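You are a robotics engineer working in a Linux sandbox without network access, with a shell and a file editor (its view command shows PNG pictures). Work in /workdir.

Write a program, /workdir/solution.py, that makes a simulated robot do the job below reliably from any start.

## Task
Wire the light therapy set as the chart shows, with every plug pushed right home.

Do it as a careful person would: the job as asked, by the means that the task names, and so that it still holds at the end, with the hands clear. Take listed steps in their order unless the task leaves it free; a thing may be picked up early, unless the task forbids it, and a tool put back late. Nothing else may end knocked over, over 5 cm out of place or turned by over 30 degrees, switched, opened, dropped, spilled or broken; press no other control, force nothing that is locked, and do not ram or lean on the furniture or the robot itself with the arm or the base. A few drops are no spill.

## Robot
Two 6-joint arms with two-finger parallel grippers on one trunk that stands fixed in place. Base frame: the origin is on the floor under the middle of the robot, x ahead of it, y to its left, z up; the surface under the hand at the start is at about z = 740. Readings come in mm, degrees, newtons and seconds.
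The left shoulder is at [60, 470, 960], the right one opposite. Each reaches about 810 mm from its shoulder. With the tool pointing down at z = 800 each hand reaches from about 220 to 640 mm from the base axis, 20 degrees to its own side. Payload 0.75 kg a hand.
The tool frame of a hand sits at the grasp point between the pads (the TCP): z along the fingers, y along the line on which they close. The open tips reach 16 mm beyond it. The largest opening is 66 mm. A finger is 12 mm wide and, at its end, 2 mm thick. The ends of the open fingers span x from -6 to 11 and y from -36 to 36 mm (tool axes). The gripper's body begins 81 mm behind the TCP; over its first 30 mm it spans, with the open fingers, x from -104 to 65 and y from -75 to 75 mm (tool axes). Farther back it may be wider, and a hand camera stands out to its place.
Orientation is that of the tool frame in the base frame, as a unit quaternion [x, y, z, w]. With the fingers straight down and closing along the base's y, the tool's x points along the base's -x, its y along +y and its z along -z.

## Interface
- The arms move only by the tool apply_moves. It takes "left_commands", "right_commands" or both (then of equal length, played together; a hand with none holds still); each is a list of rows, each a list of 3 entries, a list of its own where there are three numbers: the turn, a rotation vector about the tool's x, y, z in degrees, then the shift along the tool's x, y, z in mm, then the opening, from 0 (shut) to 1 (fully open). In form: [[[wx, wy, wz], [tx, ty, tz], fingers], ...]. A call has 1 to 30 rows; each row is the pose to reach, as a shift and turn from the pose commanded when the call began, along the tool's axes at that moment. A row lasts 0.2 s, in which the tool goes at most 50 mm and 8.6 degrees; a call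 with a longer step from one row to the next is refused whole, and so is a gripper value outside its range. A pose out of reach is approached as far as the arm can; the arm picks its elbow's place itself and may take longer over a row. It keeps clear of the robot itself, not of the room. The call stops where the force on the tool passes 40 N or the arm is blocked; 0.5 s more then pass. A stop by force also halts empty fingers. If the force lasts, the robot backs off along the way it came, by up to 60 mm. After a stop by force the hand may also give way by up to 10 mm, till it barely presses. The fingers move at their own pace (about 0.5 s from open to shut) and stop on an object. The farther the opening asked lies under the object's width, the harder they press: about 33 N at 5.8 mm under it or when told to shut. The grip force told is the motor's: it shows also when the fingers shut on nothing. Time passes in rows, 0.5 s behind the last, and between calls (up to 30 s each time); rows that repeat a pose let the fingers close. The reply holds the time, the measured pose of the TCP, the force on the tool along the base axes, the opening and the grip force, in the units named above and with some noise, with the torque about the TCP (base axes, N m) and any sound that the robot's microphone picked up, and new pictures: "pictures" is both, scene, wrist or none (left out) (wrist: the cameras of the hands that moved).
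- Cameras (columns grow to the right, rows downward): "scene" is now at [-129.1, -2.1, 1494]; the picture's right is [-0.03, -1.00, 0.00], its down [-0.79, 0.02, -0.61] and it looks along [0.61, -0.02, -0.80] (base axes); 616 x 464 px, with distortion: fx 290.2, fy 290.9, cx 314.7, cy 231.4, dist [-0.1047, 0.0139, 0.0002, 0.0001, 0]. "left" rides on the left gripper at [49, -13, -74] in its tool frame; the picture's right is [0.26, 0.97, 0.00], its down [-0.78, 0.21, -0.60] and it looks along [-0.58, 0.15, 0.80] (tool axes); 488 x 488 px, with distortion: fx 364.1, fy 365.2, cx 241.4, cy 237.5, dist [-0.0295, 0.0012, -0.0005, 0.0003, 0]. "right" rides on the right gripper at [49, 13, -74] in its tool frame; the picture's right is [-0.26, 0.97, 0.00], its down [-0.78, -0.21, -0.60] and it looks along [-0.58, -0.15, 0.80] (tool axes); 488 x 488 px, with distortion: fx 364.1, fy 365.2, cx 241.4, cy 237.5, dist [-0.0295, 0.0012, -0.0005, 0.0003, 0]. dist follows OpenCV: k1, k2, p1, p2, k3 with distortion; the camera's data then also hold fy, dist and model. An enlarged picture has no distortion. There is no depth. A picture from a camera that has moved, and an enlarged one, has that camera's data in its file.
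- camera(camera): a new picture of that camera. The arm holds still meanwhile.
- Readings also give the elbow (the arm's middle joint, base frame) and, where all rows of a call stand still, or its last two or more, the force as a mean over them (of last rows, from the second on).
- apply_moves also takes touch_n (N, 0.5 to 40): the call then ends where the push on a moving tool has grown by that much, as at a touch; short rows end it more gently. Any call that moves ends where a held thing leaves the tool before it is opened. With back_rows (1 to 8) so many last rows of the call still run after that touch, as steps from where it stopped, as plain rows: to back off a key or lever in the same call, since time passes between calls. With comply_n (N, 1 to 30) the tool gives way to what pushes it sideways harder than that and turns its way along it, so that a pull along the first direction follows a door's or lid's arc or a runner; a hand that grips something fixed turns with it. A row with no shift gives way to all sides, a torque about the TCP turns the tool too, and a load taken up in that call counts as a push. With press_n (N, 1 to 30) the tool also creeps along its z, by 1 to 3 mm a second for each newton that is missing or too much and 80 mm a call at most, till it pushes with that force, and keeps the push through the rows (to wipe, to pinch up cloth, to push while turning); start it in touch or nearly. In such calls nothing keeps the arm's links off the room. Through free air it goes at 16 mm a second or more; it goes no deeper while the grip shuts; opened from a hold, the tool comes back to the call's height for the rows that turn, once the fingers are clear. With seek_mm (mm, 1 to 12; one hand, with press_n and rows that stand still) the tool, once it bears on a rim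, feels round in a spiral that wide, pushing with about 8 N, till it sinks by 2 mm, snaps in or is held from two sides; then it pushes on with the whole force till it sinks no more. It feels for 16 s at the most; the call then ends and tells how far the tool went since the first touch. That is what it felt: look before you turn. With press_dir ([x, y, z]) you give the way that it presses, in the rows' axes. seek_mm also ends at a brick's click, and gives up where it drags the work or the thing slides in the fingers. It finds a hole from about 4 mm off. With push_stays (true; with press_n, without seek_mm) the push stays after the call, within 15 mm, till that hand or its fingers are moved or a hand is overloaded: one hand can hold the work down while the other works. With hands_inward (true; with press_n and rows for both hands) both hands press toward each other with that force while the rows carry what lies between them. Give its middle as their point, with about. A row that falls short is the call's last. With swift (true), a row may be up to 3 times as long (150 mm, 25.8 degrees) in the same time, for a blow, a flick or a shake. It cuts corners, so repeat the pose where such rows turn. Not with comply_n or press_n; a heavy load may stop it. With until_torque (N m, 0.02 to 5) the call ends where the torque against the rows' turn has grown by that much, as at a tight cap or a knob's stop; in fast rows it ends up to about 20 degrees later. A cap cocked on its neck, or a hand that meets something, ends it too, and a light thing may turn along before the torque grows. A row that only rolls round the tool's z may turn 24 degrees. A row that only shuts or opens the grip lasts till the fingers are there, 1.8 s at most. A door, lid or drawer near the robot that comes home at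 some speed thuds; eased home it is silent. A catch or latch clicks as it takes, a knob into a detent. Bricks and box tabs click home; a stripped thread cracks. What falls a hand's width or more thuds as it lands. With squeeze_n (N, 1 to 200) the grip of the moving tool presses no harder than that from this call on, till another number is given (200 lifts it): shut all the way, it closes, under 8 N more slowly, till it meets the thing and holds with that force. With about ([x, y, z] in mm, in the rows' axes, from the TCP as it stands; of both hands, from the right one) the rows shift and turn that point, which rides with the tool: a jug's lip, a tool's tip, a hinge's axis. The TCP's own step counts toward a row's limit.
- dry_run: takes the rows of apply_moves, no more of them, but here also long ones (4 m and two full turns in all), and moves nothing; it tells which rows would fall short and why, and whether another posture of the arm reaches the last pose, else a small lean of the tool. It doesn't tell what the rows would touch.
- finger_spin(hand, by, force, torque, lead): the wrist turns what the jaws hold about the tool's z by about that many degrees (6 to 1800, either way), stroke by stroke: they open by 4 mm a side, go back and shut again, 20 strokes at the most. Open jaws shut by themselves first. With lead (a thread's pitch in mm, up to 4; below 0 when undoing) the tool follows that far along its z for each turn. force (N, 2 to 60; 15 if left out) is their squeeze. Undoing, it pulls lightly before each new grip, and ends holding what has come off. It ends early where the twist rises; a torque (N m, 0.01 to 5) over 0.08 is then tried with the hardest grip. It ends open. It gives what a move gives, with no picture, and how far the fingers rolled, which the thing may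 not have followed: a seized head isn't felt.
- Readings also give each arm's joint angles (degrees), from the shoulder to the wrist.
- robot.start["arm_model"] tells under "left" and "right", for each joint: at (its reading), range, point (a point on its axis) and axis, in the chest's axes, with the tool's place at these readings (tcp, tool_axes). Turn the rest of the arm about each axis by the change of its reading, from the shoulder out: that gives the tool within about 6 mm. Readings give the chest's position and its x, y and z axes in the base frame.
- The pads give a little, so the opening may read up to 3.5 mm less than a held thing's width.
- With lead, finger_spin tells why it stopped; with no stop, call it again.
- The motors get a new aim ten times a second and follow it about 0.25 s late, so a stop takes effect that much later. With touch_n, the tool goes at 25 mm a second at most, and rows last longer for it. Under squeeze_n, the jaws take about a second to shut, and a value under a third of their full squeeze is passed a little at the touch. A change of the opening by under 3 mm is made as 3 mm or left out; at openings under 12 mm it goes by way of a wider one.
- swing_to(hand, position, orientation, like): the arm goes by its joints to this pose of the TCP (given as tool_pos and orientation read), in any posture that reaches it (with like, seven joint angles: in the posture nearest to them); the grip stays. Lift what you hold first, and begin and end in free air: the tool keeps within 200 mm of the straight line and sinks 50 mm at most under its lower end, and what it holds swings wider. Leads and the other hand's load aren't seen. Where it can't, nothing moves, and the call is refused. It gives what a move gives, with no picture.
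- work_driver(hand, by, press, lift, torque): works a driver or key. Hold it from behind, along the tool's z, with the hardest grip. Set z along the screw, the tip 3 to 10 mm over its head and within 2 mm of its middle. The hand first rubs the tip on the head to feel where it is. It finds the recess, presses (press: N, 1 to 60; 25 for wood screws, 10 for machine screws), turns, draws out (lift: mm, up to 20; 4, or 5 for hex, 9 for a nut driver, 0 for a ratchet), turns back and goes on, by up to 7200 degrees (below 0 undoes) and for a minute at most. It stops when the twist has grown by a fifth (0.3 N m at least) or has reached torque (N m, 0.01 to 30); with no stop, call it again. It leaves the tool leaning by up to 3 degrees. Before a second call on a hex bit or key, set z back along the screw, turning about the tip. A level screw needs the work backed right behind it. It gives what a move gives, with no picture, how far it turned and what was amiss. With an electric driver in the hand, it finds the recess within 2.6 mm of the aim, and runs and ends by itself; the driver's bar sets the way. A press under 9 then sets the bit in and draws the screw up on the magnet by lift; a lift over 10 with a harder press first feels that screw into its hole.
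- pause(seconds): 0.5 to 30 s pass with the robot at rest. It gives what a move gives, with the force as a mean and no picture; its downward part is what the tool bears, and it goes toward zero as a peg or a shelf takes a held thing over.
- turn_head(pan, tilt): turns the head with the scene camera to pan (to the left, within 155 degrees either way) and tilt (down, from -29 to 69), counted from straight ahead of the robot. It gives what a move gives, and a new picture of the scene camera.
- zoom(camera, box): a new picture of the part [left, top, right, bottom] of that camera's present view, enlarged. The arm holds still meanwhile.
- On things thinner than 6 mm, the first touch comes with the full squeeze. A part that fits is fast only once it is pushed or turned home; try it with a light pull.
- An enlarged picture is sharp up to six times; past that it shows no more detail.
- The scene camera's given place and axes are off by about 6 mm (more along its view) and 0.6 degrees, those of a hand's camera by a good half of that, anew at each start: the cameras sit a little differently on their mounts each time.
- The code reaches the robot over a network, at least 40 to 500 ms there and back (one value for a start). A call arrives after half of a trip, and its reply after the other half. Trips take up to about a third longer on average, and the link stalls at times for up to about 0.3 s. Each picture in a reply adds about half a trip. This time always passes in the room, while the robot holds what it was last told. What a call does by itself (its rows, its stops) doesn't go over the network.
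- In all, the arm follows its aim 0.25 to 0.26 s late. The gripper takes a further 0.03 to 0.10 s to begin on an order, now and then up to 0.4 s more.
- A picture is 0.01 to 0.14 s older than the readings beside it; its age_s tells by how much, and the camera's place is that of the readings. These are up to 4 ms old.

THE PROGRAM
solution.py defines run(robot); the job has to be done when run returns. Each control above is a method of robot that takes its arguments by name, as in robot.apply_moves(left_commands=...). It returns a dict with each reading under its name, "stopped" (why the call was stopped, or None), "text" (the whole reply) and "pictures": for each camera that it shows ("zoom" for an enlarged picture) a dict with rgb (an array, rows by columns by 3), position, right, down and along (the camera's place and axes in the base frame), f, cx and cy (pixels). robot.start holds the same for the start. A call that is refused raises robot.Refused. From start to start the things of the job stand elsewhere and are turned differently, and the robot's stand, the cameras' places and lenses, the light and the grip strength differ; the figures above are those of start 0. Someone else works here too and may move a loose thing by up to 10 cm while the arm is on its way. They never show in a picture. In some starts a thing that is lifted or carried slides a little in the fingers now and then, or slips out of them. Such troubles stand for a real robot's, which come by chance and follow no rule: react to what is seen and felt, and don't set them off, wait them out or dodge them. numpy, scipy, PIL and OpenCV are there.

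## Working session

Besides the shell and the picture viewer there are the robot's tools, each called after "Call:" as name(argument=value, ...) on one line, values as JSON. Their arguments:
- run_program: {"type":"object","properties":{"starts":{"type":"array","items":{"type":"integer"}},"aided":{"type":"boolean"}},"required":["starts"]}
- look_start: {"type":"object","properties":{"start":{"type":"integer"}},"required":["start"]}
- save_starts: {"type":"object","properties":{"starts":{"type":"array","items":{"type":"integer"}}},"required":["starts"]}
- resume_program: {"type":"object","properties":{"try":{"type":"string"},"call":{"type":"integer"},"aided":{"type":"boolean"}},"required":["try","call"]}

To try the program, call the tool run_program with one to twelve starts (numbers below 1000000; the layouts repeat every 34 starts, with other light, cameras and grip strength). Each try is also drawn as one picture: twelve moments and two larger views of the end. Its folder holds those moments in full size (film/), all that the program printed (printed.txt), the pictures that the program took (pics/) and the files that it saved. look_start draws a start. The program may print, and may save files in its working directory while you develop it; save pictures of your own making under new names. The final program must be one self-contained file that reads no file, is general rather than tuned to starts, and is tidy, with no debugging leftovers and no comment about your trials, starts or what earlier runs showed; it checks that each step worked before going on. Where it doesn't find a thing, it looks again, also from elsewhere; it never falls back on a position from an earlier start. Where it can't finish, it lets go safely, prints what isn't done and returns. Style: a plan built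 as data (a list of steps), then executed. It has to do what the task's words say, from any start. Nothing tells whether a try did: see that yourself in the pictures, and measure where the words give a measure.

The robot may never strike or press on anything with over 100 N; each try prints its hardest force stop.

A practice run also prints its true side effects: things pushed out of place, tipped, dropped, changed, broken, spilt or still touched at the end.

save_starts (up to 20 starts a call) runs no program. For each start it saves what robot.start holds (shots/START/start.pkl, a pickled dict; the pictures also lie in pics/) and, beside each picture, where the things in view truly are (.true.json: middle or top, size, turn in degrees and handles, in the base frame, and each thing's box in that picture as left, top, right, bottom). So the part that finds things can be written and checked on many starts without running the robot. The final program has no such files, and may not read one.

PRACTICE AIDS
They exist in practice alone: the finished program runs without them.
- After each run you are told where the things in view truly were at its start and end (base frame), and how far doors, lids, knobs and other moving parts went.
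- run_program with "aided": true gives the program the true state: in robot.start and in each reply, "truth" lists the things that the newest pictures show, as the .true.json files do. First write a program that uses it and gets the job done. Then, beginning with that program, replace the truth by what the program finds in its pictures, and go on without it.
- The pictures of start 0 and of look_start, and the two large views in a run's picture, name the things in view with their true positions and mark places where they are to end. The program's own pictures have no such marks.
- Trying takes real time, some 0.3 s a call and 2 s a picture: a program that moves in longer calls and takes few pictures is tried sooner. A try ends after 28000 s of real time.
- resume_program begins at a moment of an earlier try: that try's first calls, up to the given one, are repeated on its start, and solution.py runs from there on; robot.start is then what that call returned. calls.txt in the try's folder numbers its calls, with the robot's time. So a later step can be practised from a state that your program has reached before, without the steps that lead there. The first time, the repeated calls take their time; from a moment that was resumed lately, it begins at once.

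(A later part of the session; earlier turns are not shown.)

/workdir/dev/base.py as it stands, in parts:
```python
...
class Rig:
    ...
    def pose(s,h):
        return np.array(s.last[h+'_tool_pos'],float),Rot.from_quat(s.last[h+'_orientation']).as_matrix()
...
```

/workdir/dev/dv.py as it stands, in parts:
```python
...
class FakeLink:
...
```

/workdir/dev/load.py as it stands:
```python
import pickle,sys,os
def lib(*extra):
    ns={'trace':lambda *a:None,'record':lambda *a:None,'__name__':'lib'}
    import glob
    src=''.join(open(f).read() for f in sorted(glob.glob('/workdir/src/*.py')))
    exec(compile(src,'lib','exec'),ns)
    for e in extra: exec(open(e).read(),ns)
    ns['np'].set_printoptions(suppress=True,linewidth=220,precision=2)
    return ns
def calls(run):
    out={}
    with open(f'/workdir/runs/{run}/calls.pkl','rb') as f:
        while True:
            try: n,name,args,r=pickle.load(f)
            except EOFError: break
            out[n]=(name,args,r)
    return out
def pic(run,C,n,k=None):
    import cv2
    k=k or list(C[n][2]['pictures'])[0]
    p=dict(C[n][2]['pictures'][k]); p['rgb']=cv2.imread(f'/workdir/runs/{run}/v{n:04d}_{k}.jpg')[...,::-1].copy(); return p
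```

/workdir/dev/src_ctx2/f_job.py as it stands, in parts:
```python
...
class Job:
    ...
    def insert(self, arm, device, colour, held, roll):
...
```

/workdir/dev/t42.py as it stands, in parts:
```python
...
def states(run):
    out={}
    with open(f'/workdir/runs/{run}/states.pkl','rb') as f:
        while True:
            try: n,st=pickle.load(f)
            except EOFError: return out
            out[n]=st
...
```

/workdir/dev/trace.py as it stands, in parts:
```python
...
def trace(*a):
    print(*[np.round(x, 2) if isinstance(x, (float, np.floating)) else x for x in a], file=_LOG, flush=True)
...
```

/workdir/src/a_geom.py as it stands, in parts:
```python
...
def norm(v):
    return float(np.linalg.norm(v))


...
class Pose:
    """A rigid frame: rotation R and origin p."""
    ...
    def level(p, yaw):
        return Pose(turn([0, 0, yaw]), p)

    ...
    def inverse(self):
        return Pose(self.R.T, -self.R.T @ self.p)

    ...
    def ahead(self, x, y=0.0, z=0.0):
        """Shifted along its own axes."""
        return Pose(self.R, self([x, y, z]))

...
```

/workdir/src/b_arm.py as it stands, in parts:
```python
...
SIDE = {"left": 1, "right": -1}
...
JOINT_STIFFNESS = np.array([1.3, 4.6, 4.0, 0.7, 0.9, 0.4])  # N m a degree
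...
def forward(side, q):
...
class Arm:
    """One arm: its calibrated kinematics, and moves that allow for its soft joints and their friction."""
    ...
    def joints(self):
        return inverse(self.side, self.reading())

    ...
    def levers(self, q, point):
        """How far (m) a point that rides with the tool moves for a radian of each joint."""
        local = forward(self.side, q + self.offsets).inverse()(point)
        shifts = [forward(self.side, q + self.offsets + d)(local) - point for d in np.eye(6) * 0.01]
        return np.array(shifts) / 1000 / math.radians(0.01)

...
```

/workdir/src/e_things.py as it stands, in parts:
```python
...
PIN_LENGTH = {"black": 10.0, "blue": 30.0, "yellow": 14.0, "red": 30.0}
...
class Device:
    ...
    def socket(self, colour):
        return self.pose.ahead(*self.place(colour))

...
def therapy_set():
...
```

```bash
cd /workdir
cat > dev/t67.py <<'E'
import sys,glob; sys.path.insert(0,'/workdir/dev')
from dv import *
import collections
TN={'controller':'light controller','blue panel':'blue light panel','red panel':'red light panel','timer':'session timer','power pack':'power pack'}
G=collections.defaultdict(list)
for d in sorted(sum([glob.glob(f'/workdir/runs/{p}*') for p in sys.argv[1:]],[])):
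    run=d.split('/')[-1]; C=calls(run); L=open(d+'/trace.txt').read().split('\n'); D=therapy_set()
    for i,l in enumerate(L):
        if l.startswith('STEP'): arg=re.findall(r"'([\w ]+)'",l)
        if 'heard: snap' in l:
            n=int(re.search(r'#(\d+)',l)[1]); dev=D[arg[0]]; c=arg[1]; row=[]; mv=[]; fs=[]
            for k in range(n-1,n+4):
                T=C[k][2].get('truth',[]); t=[x for x in T if x['name']==TN[arg[0]]]
                if not t: break
                t=t[0]; dev.pose=Pose.level([*t['centre'][:2],740],t['yaw']+90).ahead(-dev.size[0]/2); s=dev.socket(c)
                near=[p for p in T if p['name']==c+' plug' and norm(np.array(p['centre'])-s.p)<25]
                if not near: break
                row.append((PIN_LENGTH[c]-38)/2-s.inverse()(near[0]['centre'])[0]); mv.append(np.array(t['centre']))
                f=[re.search(r'F=([\d.]+)',x)[1] for x in L[i-3:i+12] if x.startswith(f'#{k} F=')]; fs.append(float(f[0]) if f else np.nan)
            if len(row)==5: G[arg[0],c].append(row+[norm(m-mv[0]) for m in mv[1:]]+fs[1:])
for k,v in G.items(): print(k,len(v),'gap',np.mean(v,0)[:5],'slid',np.mean(v,0)[5:9],'max',np.max(v,0)[5:9],'F',np.nanmean(v,0)[9:])
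E
python3 dev/t67.py 023 026
cat > dev/t68.py <<'E'
import sys,glob; sys.path.insert(0,'/workdir/dev')
from t42 import *
R=[]
for d in sorted(glob.glob('/workdir/runs/02[36]*')):
    run=d.split('/')[-1]; C=calls(run); S=states(run); link=FakeLink(int(run.split('start')[1])%34); A={n:Arm(link,n) for n in SIDE}
    for a,s in zip(A.values(),S[max(S)]['arms']): a.offsets=s['offsets']
    since=99
    for l in open(d+'/trace.txt'):
        if l.startswith('STEP'): arg=re.findall(r"'([\w ]+)'",l)
        if l.startswith('shut'): since=0
        if l.startswith('      leads'):
            w=l.split(); n=int(w[1]); since+=1
            if since>3 or (run=='023_start63' and n>360): continue
            a=A[w[2]]; q=np.array(w[4:10],float); link.last=C[n][2]; P=forward(a.side,q+a.offsets)
            F=np.linalg.lstsq(a.levers(q,P.p)/JOINT_STIFFNESS[:,None],q-a.joints(),rcond=None)[0]
            R.append((norm(F[:2]),run,n,since,arg[:2],F,P.p-a.pose().p))
for s in (1,2,3): print(s,np.percentile([r[0] for r in R if r[3]==s],[10,50,90,97,100]))
for r in sorted(R,key=lambda r:-r[0])[:14]: print(round(r[0],1),*r[1:])
E
cd dev && python3 t68.py
```

```text
('power pack', 'black') 24 gap [2.76 1.22 0.44 0.38 0.38] slid [0.08 0.1  0.39 0.7 ] max [1.   1.41 1.41 2.24] F [4.54 5.29 6.29 6.79]
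('controller', 'black') 24 gap [2.73 1.21 0.51 0.45 0.44] slid [0.   0.08 0.17 0.3 ] max [0.   1.   3.   6.08] F [4.62 5.38 6.38 6.88]
('blue panel', 'blue') 24 gap [ 2.17  0.65  0.   -0.01 -0.01] slid [0.   0.04 0.12 0.14] max [0.   1.   1.   1.41] F [4.81 5.67 6.67 7.17]
('controller', 'blue') 24 gap [2.53 0.87 0.17 0.16 0.16] slid [0. 0. 0. 0.] max [0. 0. 0. 0.] F [4.46 5.42 6.42 6.92]
('controller', 'yellow') 24 gap [2.31 1.08 0.21 0.17 0.17] slid [0. 0. 0. 0.] max [0. 0. 0. 0.] F [5.42 6.12 7.12 7.62]
('timer', 'yellow') 24 gap [2.3  1.19 0.18 0.19 0.05] slid [0.22 0.45 1.65 3.47] max [ 2.24  6.4  17.03 28.6 ] F [5.1  5.75 6.75 7.25]
('red panel', 'red') 23 gap [ 2.5   0.74 -0.09  0.02 -0.02] slid [0.04 0.09 0.1  0.15] max [1.   1.   1.41 1.41] F [4.  5.2 6.2 6.7]
('controller', 'red') 22 gap [2.48 0.93 0.14 0.18 0.18] slid [0.   0.   0.05 0.05] max [0. 0. 1. 1.] F [4.36 5.25 6.25 6.75]
1 [ 0.24  0.9   2.14  2.73 10.27]
2 [0.31 0.87 2.52 3.46 7.97]
3 [0.27 0.92 2.32 3.18 7.69]
10.3 026_start43 107 1 ['controller', 'black'] [-7.97  6.47  8.13] [0.93 0.74 2.55]
8.0 026_start93 345 2 ['red panel', 'red'] [-7.06 -3.7   3.29] [-29.82 -19.59   2.23]
7.9 023_start59 410 2 ['red panel', 'red'] [-6.18 -4.9   3.09] [-29.23 -21.78   3.75]
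7.7 023_start56 108 1 ['controller', 'black'] [-5.11  5.8   2.03] [0.13 0.04 1.15]
7.7 026_start93 346 3 ['red panel', 'red'] [-6.51 -4.1   2.19] [-28.79 -19.26   0.47]
7.4 023_start59 411 3 ['red panel', 'red'] [-5.29 -5.21 -0.17] [-28.43 -18.19  -0.49]
5.4 023_start54 422 2 ['controller', 'red'] [-2.17 -4.96  0.  ] [  3.98 -10.6   -4.11]
5.3 026_start49 422 1 ['controller', 'red'] [-3.4  -4.08 10.59] [ 3.75  5.72 21.31]
5.0 023_start60 261 3 ['controller', 'yellow'] [ 2.92  4.02 -2.96] [ 0.11  0.93 -0.76]
5.0 026_start93 383 3 ['red panel', 'red'] [ 1.03  4.84 -5.49] [-9.38  1.52 -8.33]
4.9 026_start93 382 2 ['red panel', 'red'] [-2.93 -3.89 -2.77] [ -5.41 -12.14  -9.25]
4.6 023_start60 69 2 ['power pack', 'black'] [-4.03  2.32  4.14] [2.25 1.87 2.81]
3.9 023_start60 300 2 ['timer', 'yellow'] [-3.64 -1.39  0.14] [-0.22 -0.29  0.9 ]
3.7 023_start58 233 3 ['controller', 'blue'] [ 2.7  -2.53 -1.77] [ 1.12  0.16 -2.15]
```

```bash
cd /workdir && wc -l src/*.py && cat src/i_job.py
```

```text
  109 src/a_geom.py
  195 src/b_arm.py
   74 src/c_view.py
  114 src/d_fit.py
  195 src/e_things.py
   65 src/f_bench.py
  143 src/g_plan.py
   59 src/h_cal.py
  465 src/i_job.py
   47 src/j_run.py
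 1466 total


# ---------------------------------------------------------------- plugging in

LIGHT_PUSH, FIRM_PUSH, CORD_SQUEEZE = 3.0, 12.0, 2.5
SEATING = (0.5, 1.5, 2.0)  # the added pushes that close the last of the gap once a plug has snapped in
MOST_SLIDE = 30.0  # how far pushes may slide a device in all


class Plugging:
    """A held plug at its socket. The devices are light and slide before a straight push gets a plug
    home; rolling the plug to and fro takes up the pin's friction, so that a light push will do."""

    def __init__(self, planner, way, device, colour, held):
        self.planner, self.arm, self.roll, self.device, self.colour, self.held = planner, way.arm, way.roll, device, colour, held
        self.pin, self.snaps = PIN_LENGTH[colour], way.arm.link.snaps

    def socket(self):
        return self.device.socket(self.colour)

    def tool(self, depth, twist=0.0):
        """The tool's pose with the pin's tip so deep in the socket."""
        return rolled(self.socket(), self.roll + twist).ahead(depth - self.pin) * self.held.inverse()

    def tip(self):
        return (self.socket().inverse() * self.arm.pose() * self.held)([self.pin, 0, 0])

    def snapped(self):
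        return self.arm.link.snaps > self.snaps

    def show(self, tag):  # dev
        P = self.socket().inverse() * self.arm.pose() * self.held  # dev
        trace(f"#{_N[0]}", tag, "tip", self.tip(), "tilt", np.degrees(P.R[1:, 0]), "F", (self.device.pose.R.T @ self.arm.value("wrist_force")).round(0), tr(self.arm.link, self.device.name, self.socket().p, self.colour))  # dev

    def hide_hand(self, view):
        self.arm.hide_fingers(view)
        pin = lathe([(x, HOLE_RADIUS[self.colour] - 0.4) for x in (0, self.pin)], 12)
        for points in [pin] + [points for points, _ in plug_model(self.colour)]:
            view.hide((view.tool * self.held)(points))
        return view

    def sight(self, reach):
        """From one picture, measure how the plug sits in the fingers and where its socket is."""
        arm, colour, socket, (body, sleeve) = self.arm, self.colour, self.socket(), plug_model(self.colour)
        if arm.value("width") < 9:
            raise Setback(f"the {colour} plug has slipped out of the fingers")
        view = arm.look(np.vstack([(arm.pose() * self.held)(sleeve[0]), socket(ring(0, DISC_RADIUS + reach / 5))]))
        arm.hide_fingers(view, both=False)
        sigma = (3, 1, 2, 8, 4, 0.5)
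        starts = [match_plug(view, colour, view.tool * self.held.ahead(shift), sigma, 30).pose for shift in (0, -7, 7)]
        fit = max((Match(view, [(body[0], EITHER), sleeve], start, sigma, (4, 3, 2, 2), solid=True) for start in starts),
                  key=Match.support)
        held = upright(view.tool.inverse() * fit.pose, np.cross(view.tool.R.T @ fit.pose.R[:, 0], [0, 1, 0]))
        trace("sight plug", round(fit.share(0), 2), round(fit.share(1), 2), (self.held.inverse() * held).vector())
        if fit.share(0) < 0.3:
            save(view, [fit])  # dev
            raise Setback(f"the {colour} plug has shifted in the fingers")
        self.held, marks = held, socket_model(colour)
        start = slide(self.hide_hand(view), marks, socket, reach)
        match = Match(view, marks, start, (2, 3, 3, 0.01, 0.01, 0.01), (8, 5, 3, 2, 2), prior=socket)
        trace("sight socket", [round(float(match.share(k)), 2) for k in range(3)], (socket.inverse() * match.pose).p)
        save(view, [fit, match])  # dev
        if match.share() < 0.3:
            raise Setback(f"the {self.device.name}'s socket is not where it was")
        self.device.pose = self.device.pose.moved(match.pose.p - socket.p)
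        if self.planner.effort(arm, [self.tool(self.pin)], 15) == math.inf:
            raise Setback(f"the {colour} plug can't be pushed home as it is now held")

    def twist(self, push):
        """Roll the plug to one side, to the other and back under a steady push; gives how far it went."""
        depth, socket = self.tip()[0], self.socket()
        limits = [side * next((twist for twist in np.arange(TWIST, 6, -2) if self.planner.effort(
            self.arm, [self.tool(min(depth, self.pin), side * twist)], 15) < math.inf), 6) for side in (1, -1)]
        twists = np.interp(np.arange(1, 17), [0, 4, 12, 16], [0, *limits, 0])
        self.arm.follow([self.tool(depth + np.sign(push), twist) for twist in twists], push=(socket.R[:, 0] * push, socket.p))
        self.show(f"F={push} {limits[0]:.0f} {limits[1]:.0f}")  # dev
        return self.tip()[0] - depth

    def start_pin(self):
        """From before the socket, line the pin up with it and get it started."""
        for aside in ((0, 0), (0, 0), (0, -1.3), (0, 1.3), (1.3, 0), (-1.3, 0)):
            self.arm.go(self.tool(-42).moved([0, 0, 7]), 10)
            self.sight(45)
            self.arm.go(self.tool(-26), 8)
            self.arm.go(self.tool(-19))
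            self.sight(20)
            self.device.pose = self.device.pose.ahead(0, *aside)
            for depth in (-13, -8, -4):
                self.arm.go(self.tool(depth))
                self.show(f"at {depth}")  # dev
            self.arm.go(self.tool(2), learn=False)
            self.show("poke")  # dev
            for push in (LIGHT_PUSH - 1, LIGHT_PUSH, LIGHT_PUSH + 1):
                self.twist(push)
                if self.tip()[0] > 4:
                    self.device.entered.add(self.colour)
                    return
            self.twist(-LIGHT_PUSH - 1)
        raise Setback(f"the {self.colour} pin did not find the {self.device.name}'s socket")

    def watch(self):
        """How far behind its supposed place the device is seen to stand, past the fingers."""
        view = self.hide_hand(self.arm.look())
        match = Match(view, self.device.model, self.device.pose, (5, 1.5, 1, 0.2, 0.2, 1), (20, 14, 8, 4, 3, 2))
        trace("watch", round(match.share(), 2), (self.socket().inverse() * match.pose.ahead(*self.device.place(self.colour))).vector())
        save(view, [match])  # dev
        return self.socket().inverse()(match.pose(self.device.place(self.colour)))[0] if match.share() > 0.28 else 0.0

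    def push_home(self):
        """Twist on, with no more push than keeps the plug going and the device still, till it is right home."""
        push, most, start, behind, depths = LIGHT_PUSH + 1, FIRM_PUSH, self.device.pose, self.watch(), []
        for count in range(60):
            if self.snapped():
                break
            if push > 5 and count % 2 == 0 and (slid := self.watch()) > 2.5:
                behind, self.device.slid, most = behind + slid, self.device.slid + slid, max(push - 1, LIGHT_PUSH + 2)
            _, aside, above = start.inverse()(self.device.pose([0, *self.tip()[1:] / 2]))
            self.device.pose = start.ahead(behind, aside, np.clip(above, -2, 2))
            depths.append(self.tip()[0])
            stalled = push >= most and len(depths) > 8 and depths[-1] < depths[-8] + 1
            if stalled or depths[-1] > self.pin + 10 or self.device.slid > MOST_SLIDE:
                break
            went = self.twist(min(push, most))
            push = np.clip(push + (1.0 if went < 0.4 else 0.5 if went < 1.1 else 0 if went < 4 else -0.5), LIGHT_PUSH, most)
        for more in SEATING if self.snapped() else ():
            self.twist(min(max(push, LIGHT_PUSH + 1.5) + more, most))


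# ---------------------------------------------------------------- the job

HOME_GAP = 3.0  # a plug that seems to stand out by more than this isn't home
IN_HAND_VIEW = (4, 4, 2, 0.5, 0.5, 1.5)  # how far a device may lie from where a hand's camera expects it
SIDE_VIEWS = (0, -20, 20)  # the directions from which a socket is looked at, one after another
MOST_LIFTS = 3


class Job:
    def __init__(self, robot):
        self.link, self.bench = Link(robot), Bench()
        self.arms = [Arm(self.link, name) for name in SIDE]
        self.planner = Planner(self.arms, self.bench)
        self.scene, self.head_mount = None, Pose()  # the whole picture of the head's camera, and that camera's offset
        self.carried = None  # for a plug in a hand: how it is held, and where it lay
        self.handled, self.snags, self.setbacks = set(), [], 0
        self.ferries = self.lifts = 0  # how often, for the plug in work, it was laid down and a cord was lifted off it

    # -- getting about

    def travel(self, arm, goal, step=35.0):
        """Go to a pose along the lowest arch that clears the devices."""
        line = arm.line(goal, step)
        ends = min(self.planner.clearance(pose, arm.opening) for pose in (arm.pose(), goal))
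        for height in (0, 30, 60, 100, 150):
            rises = np.minimum(2.5 * np.sin(np.linspace(0, np.pi, len(line) + 1)[1:]), 1) * height
            poses = [pose.moved(UP * rise) for pose, rise in zip(line, rises)]
< truncated lines 211-249 >
...e or View(self.link.call("turn_head", pan=0, tilt=50)["pictures"]["scene"])
        boxes = [self.scene.box_round([(x, y + aside, z) for x, z in ((225, TABLE), (700, TABLE + 150)) for aside in (-170, 170)], 220)
                 for y in (370, 0, -370)]
        views = [View(self.link.call("zoom", camera="scene", box=box)["pictures"]["zoom"]) for box in boxes]
        for view in views:
            view.camera = view.camera * self.head_mount
        missing = self.bench.locate(views) and self.bench.locate(views + self.scan())
        if missing:
            raise Setback(f"the {' and the '.join(missing)} can't be found")
        self.bench.views = [self.bench.masked(view) for view in views]
        return True

    def calibrate(self):
        """Calibrate each arm on the controller and on the device at its end of the table, and
        the head's camera on all three; gives whether they stood still meanwhile."""
        self.survey()
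        devices = [self.bench.devices[name] for name in ("controller", "power pack", "timer")]
        calibration = Calibration(self.arms, self.scene.camera, devices)
        for arm, outer in zip(self.arms, (1, 2)):
            for index, stances in ((0, CONTROLLER_STANCES), (outer, OUTER_STANCES)):
                for yaw, pitch, roll, distance in stances:
                    place = calibration.places[index]
                    target = place([0, 0 if index else 30 * arm.side, 45])
                    tools = [facing(target, place.yaw + (yaw - more) * arm.side, pitch + more / 3, roll * arm.side, distance)
                             for more in (0, 15, 30, -15)]
                    tools = [tool for tool in tools if arm.strain(tool) < 4 and self.planner.clearance(tool, FULL_OPENING) > 25]
                    if tools:
                        self.travel(arm, tools[0])
                        calibration.add(arm, index)
            self.park(arm)
        self.survey()
        if min(map(len, calibration.sights.values())) < 4 or any(
                norm((place.inverse() * device.pose).vector()) > 4 for place, device in zip(calibration.rough, devices)):
            return False
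        self.head_mount = calibration.head_mount
        for device in self.bench.devices.values():
            device.pose = calibration.corrected(device.pose)
        return True

    def inspect(self, arms, device, colour, attempt=0):
        """Look at a socket from close by with an empty hand and note just where its device stands; gives the picture."""
        socket, aside = device.socket(colour), SIDE_VIEWS[(self.setbacks + attempt) % len(SIDE_VIEWS)]
        pitches = (-15, -5, 5, 15, 25) if colour in device.entered else (15, 25, 5, 35)
        view = self.look_from(*self.planner.vantage(arms, socket.p, socket.yaw + aside, pitches, 190))
        starts = device.pose, settle_on_table(view.camera, slide(view, device.model, device.pose, 25))
        match = max((Match(view, device.model, start, IN_HAND_VIEW, (12, 8, 5, 3, 2, 2), prior=device.pose) for start in starts),
                    key=Match.support)
        trace("inspect", device.name, round(match.share(), 2), (device.pose.inverse() * match.pose).vector(), match.pose.p)
        if match.share() < 0.38:
            save(view, [match])  # dev
            raise Setback(f"the {device.name} is not where it was")
        device.pose = match.pose
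        return view

    def stand_out(self, arms, device, colour):
        """How far the plug in a socket stands out; infinite if none is seen in it. A plug
        that doesn't seem to be home is looked at from other sides too."""
        gaps = [math.inf]
        for attempt in range(len(SIDE_VIEWS)):
            view, socket = self.inspect(arms, device, colour, attempt), device.socket(colour)
            fit = max((Match(view, plug_model(colour), socket.ahead(-gap), (3, 1, 1, 0.1, 3, 2), (6, 4, 3, 2, 2), solid=True)
                       for gap in np.arange(0, PIN_LENGTH[colour], 3.0)), key=lambda match: match.agree.sum())
            filled = share_of(colour, view, fit.pose([(x, y, 0) for x in range(-34, -10, 2) for y in (-2, 0, 2)]))
            trace("  gap", round(fit.share(), 2), round(filled, 2), (socket.inverse() * fit.pose).vector())
            save(view, [fit])  # dev
            if fit.share() > 0.25 and fit.share() + filled > 0.8:
                gaps.append(-socket.inverse()(fit.pose.p)[0])
            if gaps[-1] < HOME_GAP:
                break
        return min(gaps)

    def find_plugs(self, colour):
        """The loose plugs of a lead. Where the head's camera leaves a doubt, the hands look too."""
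        plugs = self.bench.loose_plugs(colour)
        if not plugs or plugs[0][0] < 1.0 or len(self.snags) > 1:
            self.bench.views += [self.bench.masked(view) for view in self.scan()]
            plugs = self.bench.loose_plugs(colour)
        return [pose for _, pose in plugs]

    # -- handling plugs and cords

    def hover(self, arm, tool):
        """A picture from above a grip."""
        return self.bench.masked(self.look_from(arm, tool.ahead(0, 0, -HOVER), 50))

    def pick(self, arm, colour, plug, pitch):
        """Take up a lying plug; gives its pose in the tool's frame. Till it is held, its place counts as a snag."""
        self.snags.append(plug.p)
        view = self.hover(arm, plug * plug_grip(pitch))
        guesses = [pose for _, pose in spot_plugs(view, colour, plug.p, (55, 55), 1.0)[:3]] + [plug]
        matches = [match_plug(view, colour, pose, (8, 8, 6, 8, 3, 12), 15) for pose in guesses]
        match = max(matches, key=lambda m: m.support() + m.share(0) - norm(m.pose.p - plug.p) / 100)
        trace("hover", [round(float(m.share(0)), 2) for m in matches], [round(m.support(), 2) for m in matches], match.pose.p, (plug.inverse() * upright(match.pose)).vector())
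        if match.share(0) < 0.45:
            save(view, [match])  # dev
            raise Setback(f"no {colour} plug is made out where one seemed to lie")
        plug = upright(match.pose)
        if self.lifts < MOST_LIFTS and (other := cord_across(view, colour, plug)):
            self.lifts += 1
            self.snags.pop()
            self.haul(other, self.planner.holds_to_uncover(other, plug, view))
            raise Setback(f"the {other} cord had to be lifted off the {colour} plug first")
        if self.planner.pick_effort(arm, plug * plug_grip(pitch)) == math.inf or self.bench.room([plug([-14, 0, 0])]) < 0:
            raise Setback(f"the {colour} plug lies out of this grip's reach")
        arm.opening = PICK_OPENING + 5
        arm.go((plug * plug_grip(pitch)).ahead(0, 0, -22), 15)
        view = arm.hide_fingers(arm.look(plug([[8, 0, 0], [-44, 0, 0]]), 170))
        match = match_plug(view, colour, plug, (4, 4, 3, 8, 2, 5), 40)
        trace("close", round(match.share(0), 2), match.pose.p, (plug.inverse() * upright(match.pose)).vector())
        save(view, [match])  # dev
        if match.share(0) < 0.4:
            raise Setback(f"the {colour} plug has moved")
        held = self.grasp(arm, colour, upright(match.pose), pitch)
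        self.carried = held, arm.pose() * held
        self.handled.add(colour)
        self.snags.clear()
        arm.go(arm.pose().moved([0, 0, 40]), 10)
        return held

    def grasp(self, arm, colour, plug, pitch):
        """From just above a plug, come down round it and shut the fingers; gives its pose in the tool's frame."""
        grip = plug_grip(pitch)
        self.descend(arm, plug * grip)
        arm.grip(0)
        held = Pose(grip.inverse().R, arm.pose().inverse()(plug.p) * [1, 0, 1])
        trace("shut", arm.value("width"), held.p - grip.inverse().p)
        if not 11 < arm.value("width") < 16:
            raise Setback(f"the fingers did not shut on the {colour} plug alone")
        return held

    @staticmethod
    def descend(arm, tool):
        """Come down the last way to a grip, without pressing on anything that lies under the fingers."""
        arm.opening = PICK_OPENING
        for back in (14, 9):
            arm.go(tool.ahead(0, 0, -back), 8)
        for _ in range(3):
            short = tool.inverse()(arm.pose().p)[2]
            if short < -12.5:
                raise Setback("something lies under the fingers")
            arm.go(tool, 4, learn=False)
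            trace("down", short, arm.pose().p - tool.p, arm.value("wrist_force"))
            if abs(arm.pose().p[2] - tool.p[2]) < 1.2:
                break

    @staticmethod
    def release(arm):
        arm.follow([arm.pose()], learn=False)
        arm.grip(PICK_OPENING + 5)
        arm.go(arm.pose().ahead(0, 0, -45), 12, learn=False)

    def lay_down(self, arm, held, place, above=0.5):
        tool, self.carried = place * held.inverse(), None
        self.travel(arm, tool.moved([0, 0, 40]), 20)
        arm.go(tool.moved([0, 0, above + 5.5]), 10)
        arm.go(tool.moved([0, 0, above]), learn=False)
        self.release(arm)

    def let_go(self):
        """Open the hands after a setback; a plug that is being carried is first put back."""
        self.setbacks += 1
        for arm in self.arms:
            if arm.opening == 0 and self.carried and arm.value("width") > 9:
                held, place = self.carried
                with contextlib.suppress(Setback):
                    arm.go((arm.pose() * held).ahead(-25) * held.inverse(), 10, learn=False)
                    self.lay_down(arm, held, place, 4)
            if arm.opening == 0:
                with contextlib.suppress(Setback):
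                    self.release(arm)
        self.carried = None

    def haul(self, colour, holds):
        """Shift a lead by its cord, held so lightly that it slips before it pulls on anything."""
        arm, cord, pitch, shift = self.planner.haul(colour, holds)
        trace("haul", arm.name, cord.p, cord.yaw, pitch, shift)
        view = self.hover(arm, cord * cord_grip(pitch))
        seen = [(norm(pose.p - cord.p) + 40 * doubt + abs(wrap(pose.yaw + yaw - cord.yaw)) / 2, pose.turned(yaw))
                for pose, doubt in spot_cords(view, colour, cord.p, (35, 35), 1.0) for yaw in (0, 180)]
        miss, nearest = min(seen, key=lambda pair: pair[0], default=(math.inf, cord))
        tool = nearest.ahead(np.clip(nearest.inverse()(cord.p)[0], -15, 15)) * cord_grip(pitch)
        trace("cord", miss, tool.p, nearest.yaw)
        if miss > 45 or self.planner.pick_effort(arm, tool) == math.inf:
            raise Setback(f"the {colour} cord can't be taken where it seemed to lie")
        self.descend(arm, tool)
        arm.grip(0, CORD_SQUEEZE)
        trace("cord width", arm.value("width"))
        for part, height in ((0.2, 18), (0.9, 30), (1, 18)):
            arm.go(tool.moved(part * shift + height * UP), 8, learn=False)
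        trace("cord width", arm.value("width"))
        self.release(arm)

    def fetch(self, colour, socket, ways, first):
        """A loose plug and the way to take it to a socket. Where there is none, a plug is
        brought to a better place instead, and None is given."""
        plugs = self.find_plugs(colour)
        if colour not in self.handled and not self.snags:
            plugs = sorted(plugs, key=lambda plug: plug.p[0], reverse=first == "far")[:1]
        if any(colour in device.entered for device in self.bench.devices.values()):
            plugs = plugs[:1]
        free = [plug for plug in plugs if sum(norm(plug.p - snag) < 20 for snag in self.snags) < 2]
        if free:
            way, plug = min(((self.planner.best_way(plug, ways), plug) for plug in free), key=lambda pair: pair[0].effort)
            trace("way", way.effort, way.arm.name, way.pitch, way.roll, plug.p, plug.yaw, "least", ways[0].effort)
            if way.effort < ways[0].effort + 6 + 5 * self.ferries:
                return plug, way
            ferry = self.planner.ferry(colour, free, ways)
            if ferry:
                arm, plug, pitch, place = ferry
                trace("ferry", arm.name, plug.p, plug.yaw, pitch, place.p, place.yaw)
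                self.lay_down(arm, self.pick(arm, colour, plug, pitch), place)
                self.ferries += 1
                return None
            if way.effort < math.inf:
                return plug, way
        self.snags.clear()
        if len(self.bench.views) <= 3:
            self.bench.views += [self.bench.masked(view) for view in self.scan()]
        self.haul(colour, self.planner.holds_to_draw(colour, plugs[0] if plugs else None, socket))
        return None

    # -- the steps

    def connect(self, name, colour, first="near"):
        """One round of work on a socket; gives whether its plug is home."""
        device = self.bench.devices[name]
        self.survey()
        if colour in device.home and self.stand_out(self.arms, device, colour) < HOME_GAP:
            return True
        device.home.discard(colour)
        ways = self.planner.ways_in(device.socket(colour), colour)
        if not ways:
            raise Setback(f"no hand reaches the {name}'s {colour} socket")
        if colour in device.entered:
            way = ways[0]
            gap = self.stand_out([way.arm], device, colour)
            if gap == math.inf:
                device.entered.discard(colour)
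                raise Setback(f"the {colour} plug has come out of the {name}")
            plug = rolled(device.socket(colour), way.roll).ahead(-gap)
            way.arm.opening = PICK_OPENING + 5
            self.travel(way.arm, (plug * plug_grip(way.pitch)).ahead(0, 0, -45))
            work = Plugging(self.planner, way, device, colour, self.grasp(way.arm, colour, plug, way.pitch))
        else:
            found = self.fetch(colour, device.socket(colour), ways, first)
            if not found:
                return False
            plug, way = found
            self.inspect([way.arm], device, colour)
            work = Plugging(self.planner, way, device, colour, self.pick(way.arm, colour, plug, way.pitch))
            self.travel(way.arm, work.tool(-55).moved([0, 0, 35]), 20)
            work.start_pin()
            self.carried, self.ferries, self.lifts = None, 0, 0
        work.push_home()
        if work.snapped():
            device.home.add(colour)
        self.release(way.arm)
        gap = self.stand_out([way.arm], device, colour)
        trace("RESULT", name, colour, work.snapped(), gap, tr(self.link, name, device.socket(colour).p, colour))
        if gap < (HOME_GAP if work.snapped() else 0.5):
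            device.home.add(colour)
        else:
            device.home.discard(colour)
        return colour in device.home

    def confirm(self, name, colour):
        """See that a plug is still home, and work on it if it isn't; gives whether it is."""
        device = self.bench.devices[name]
        with contextlib.suppress(Setback):
            if colour in device.home and self.stand_out(self.arms, device, colour) < HOME_GAP:
                return True
        return self.connect(name, colour)
```

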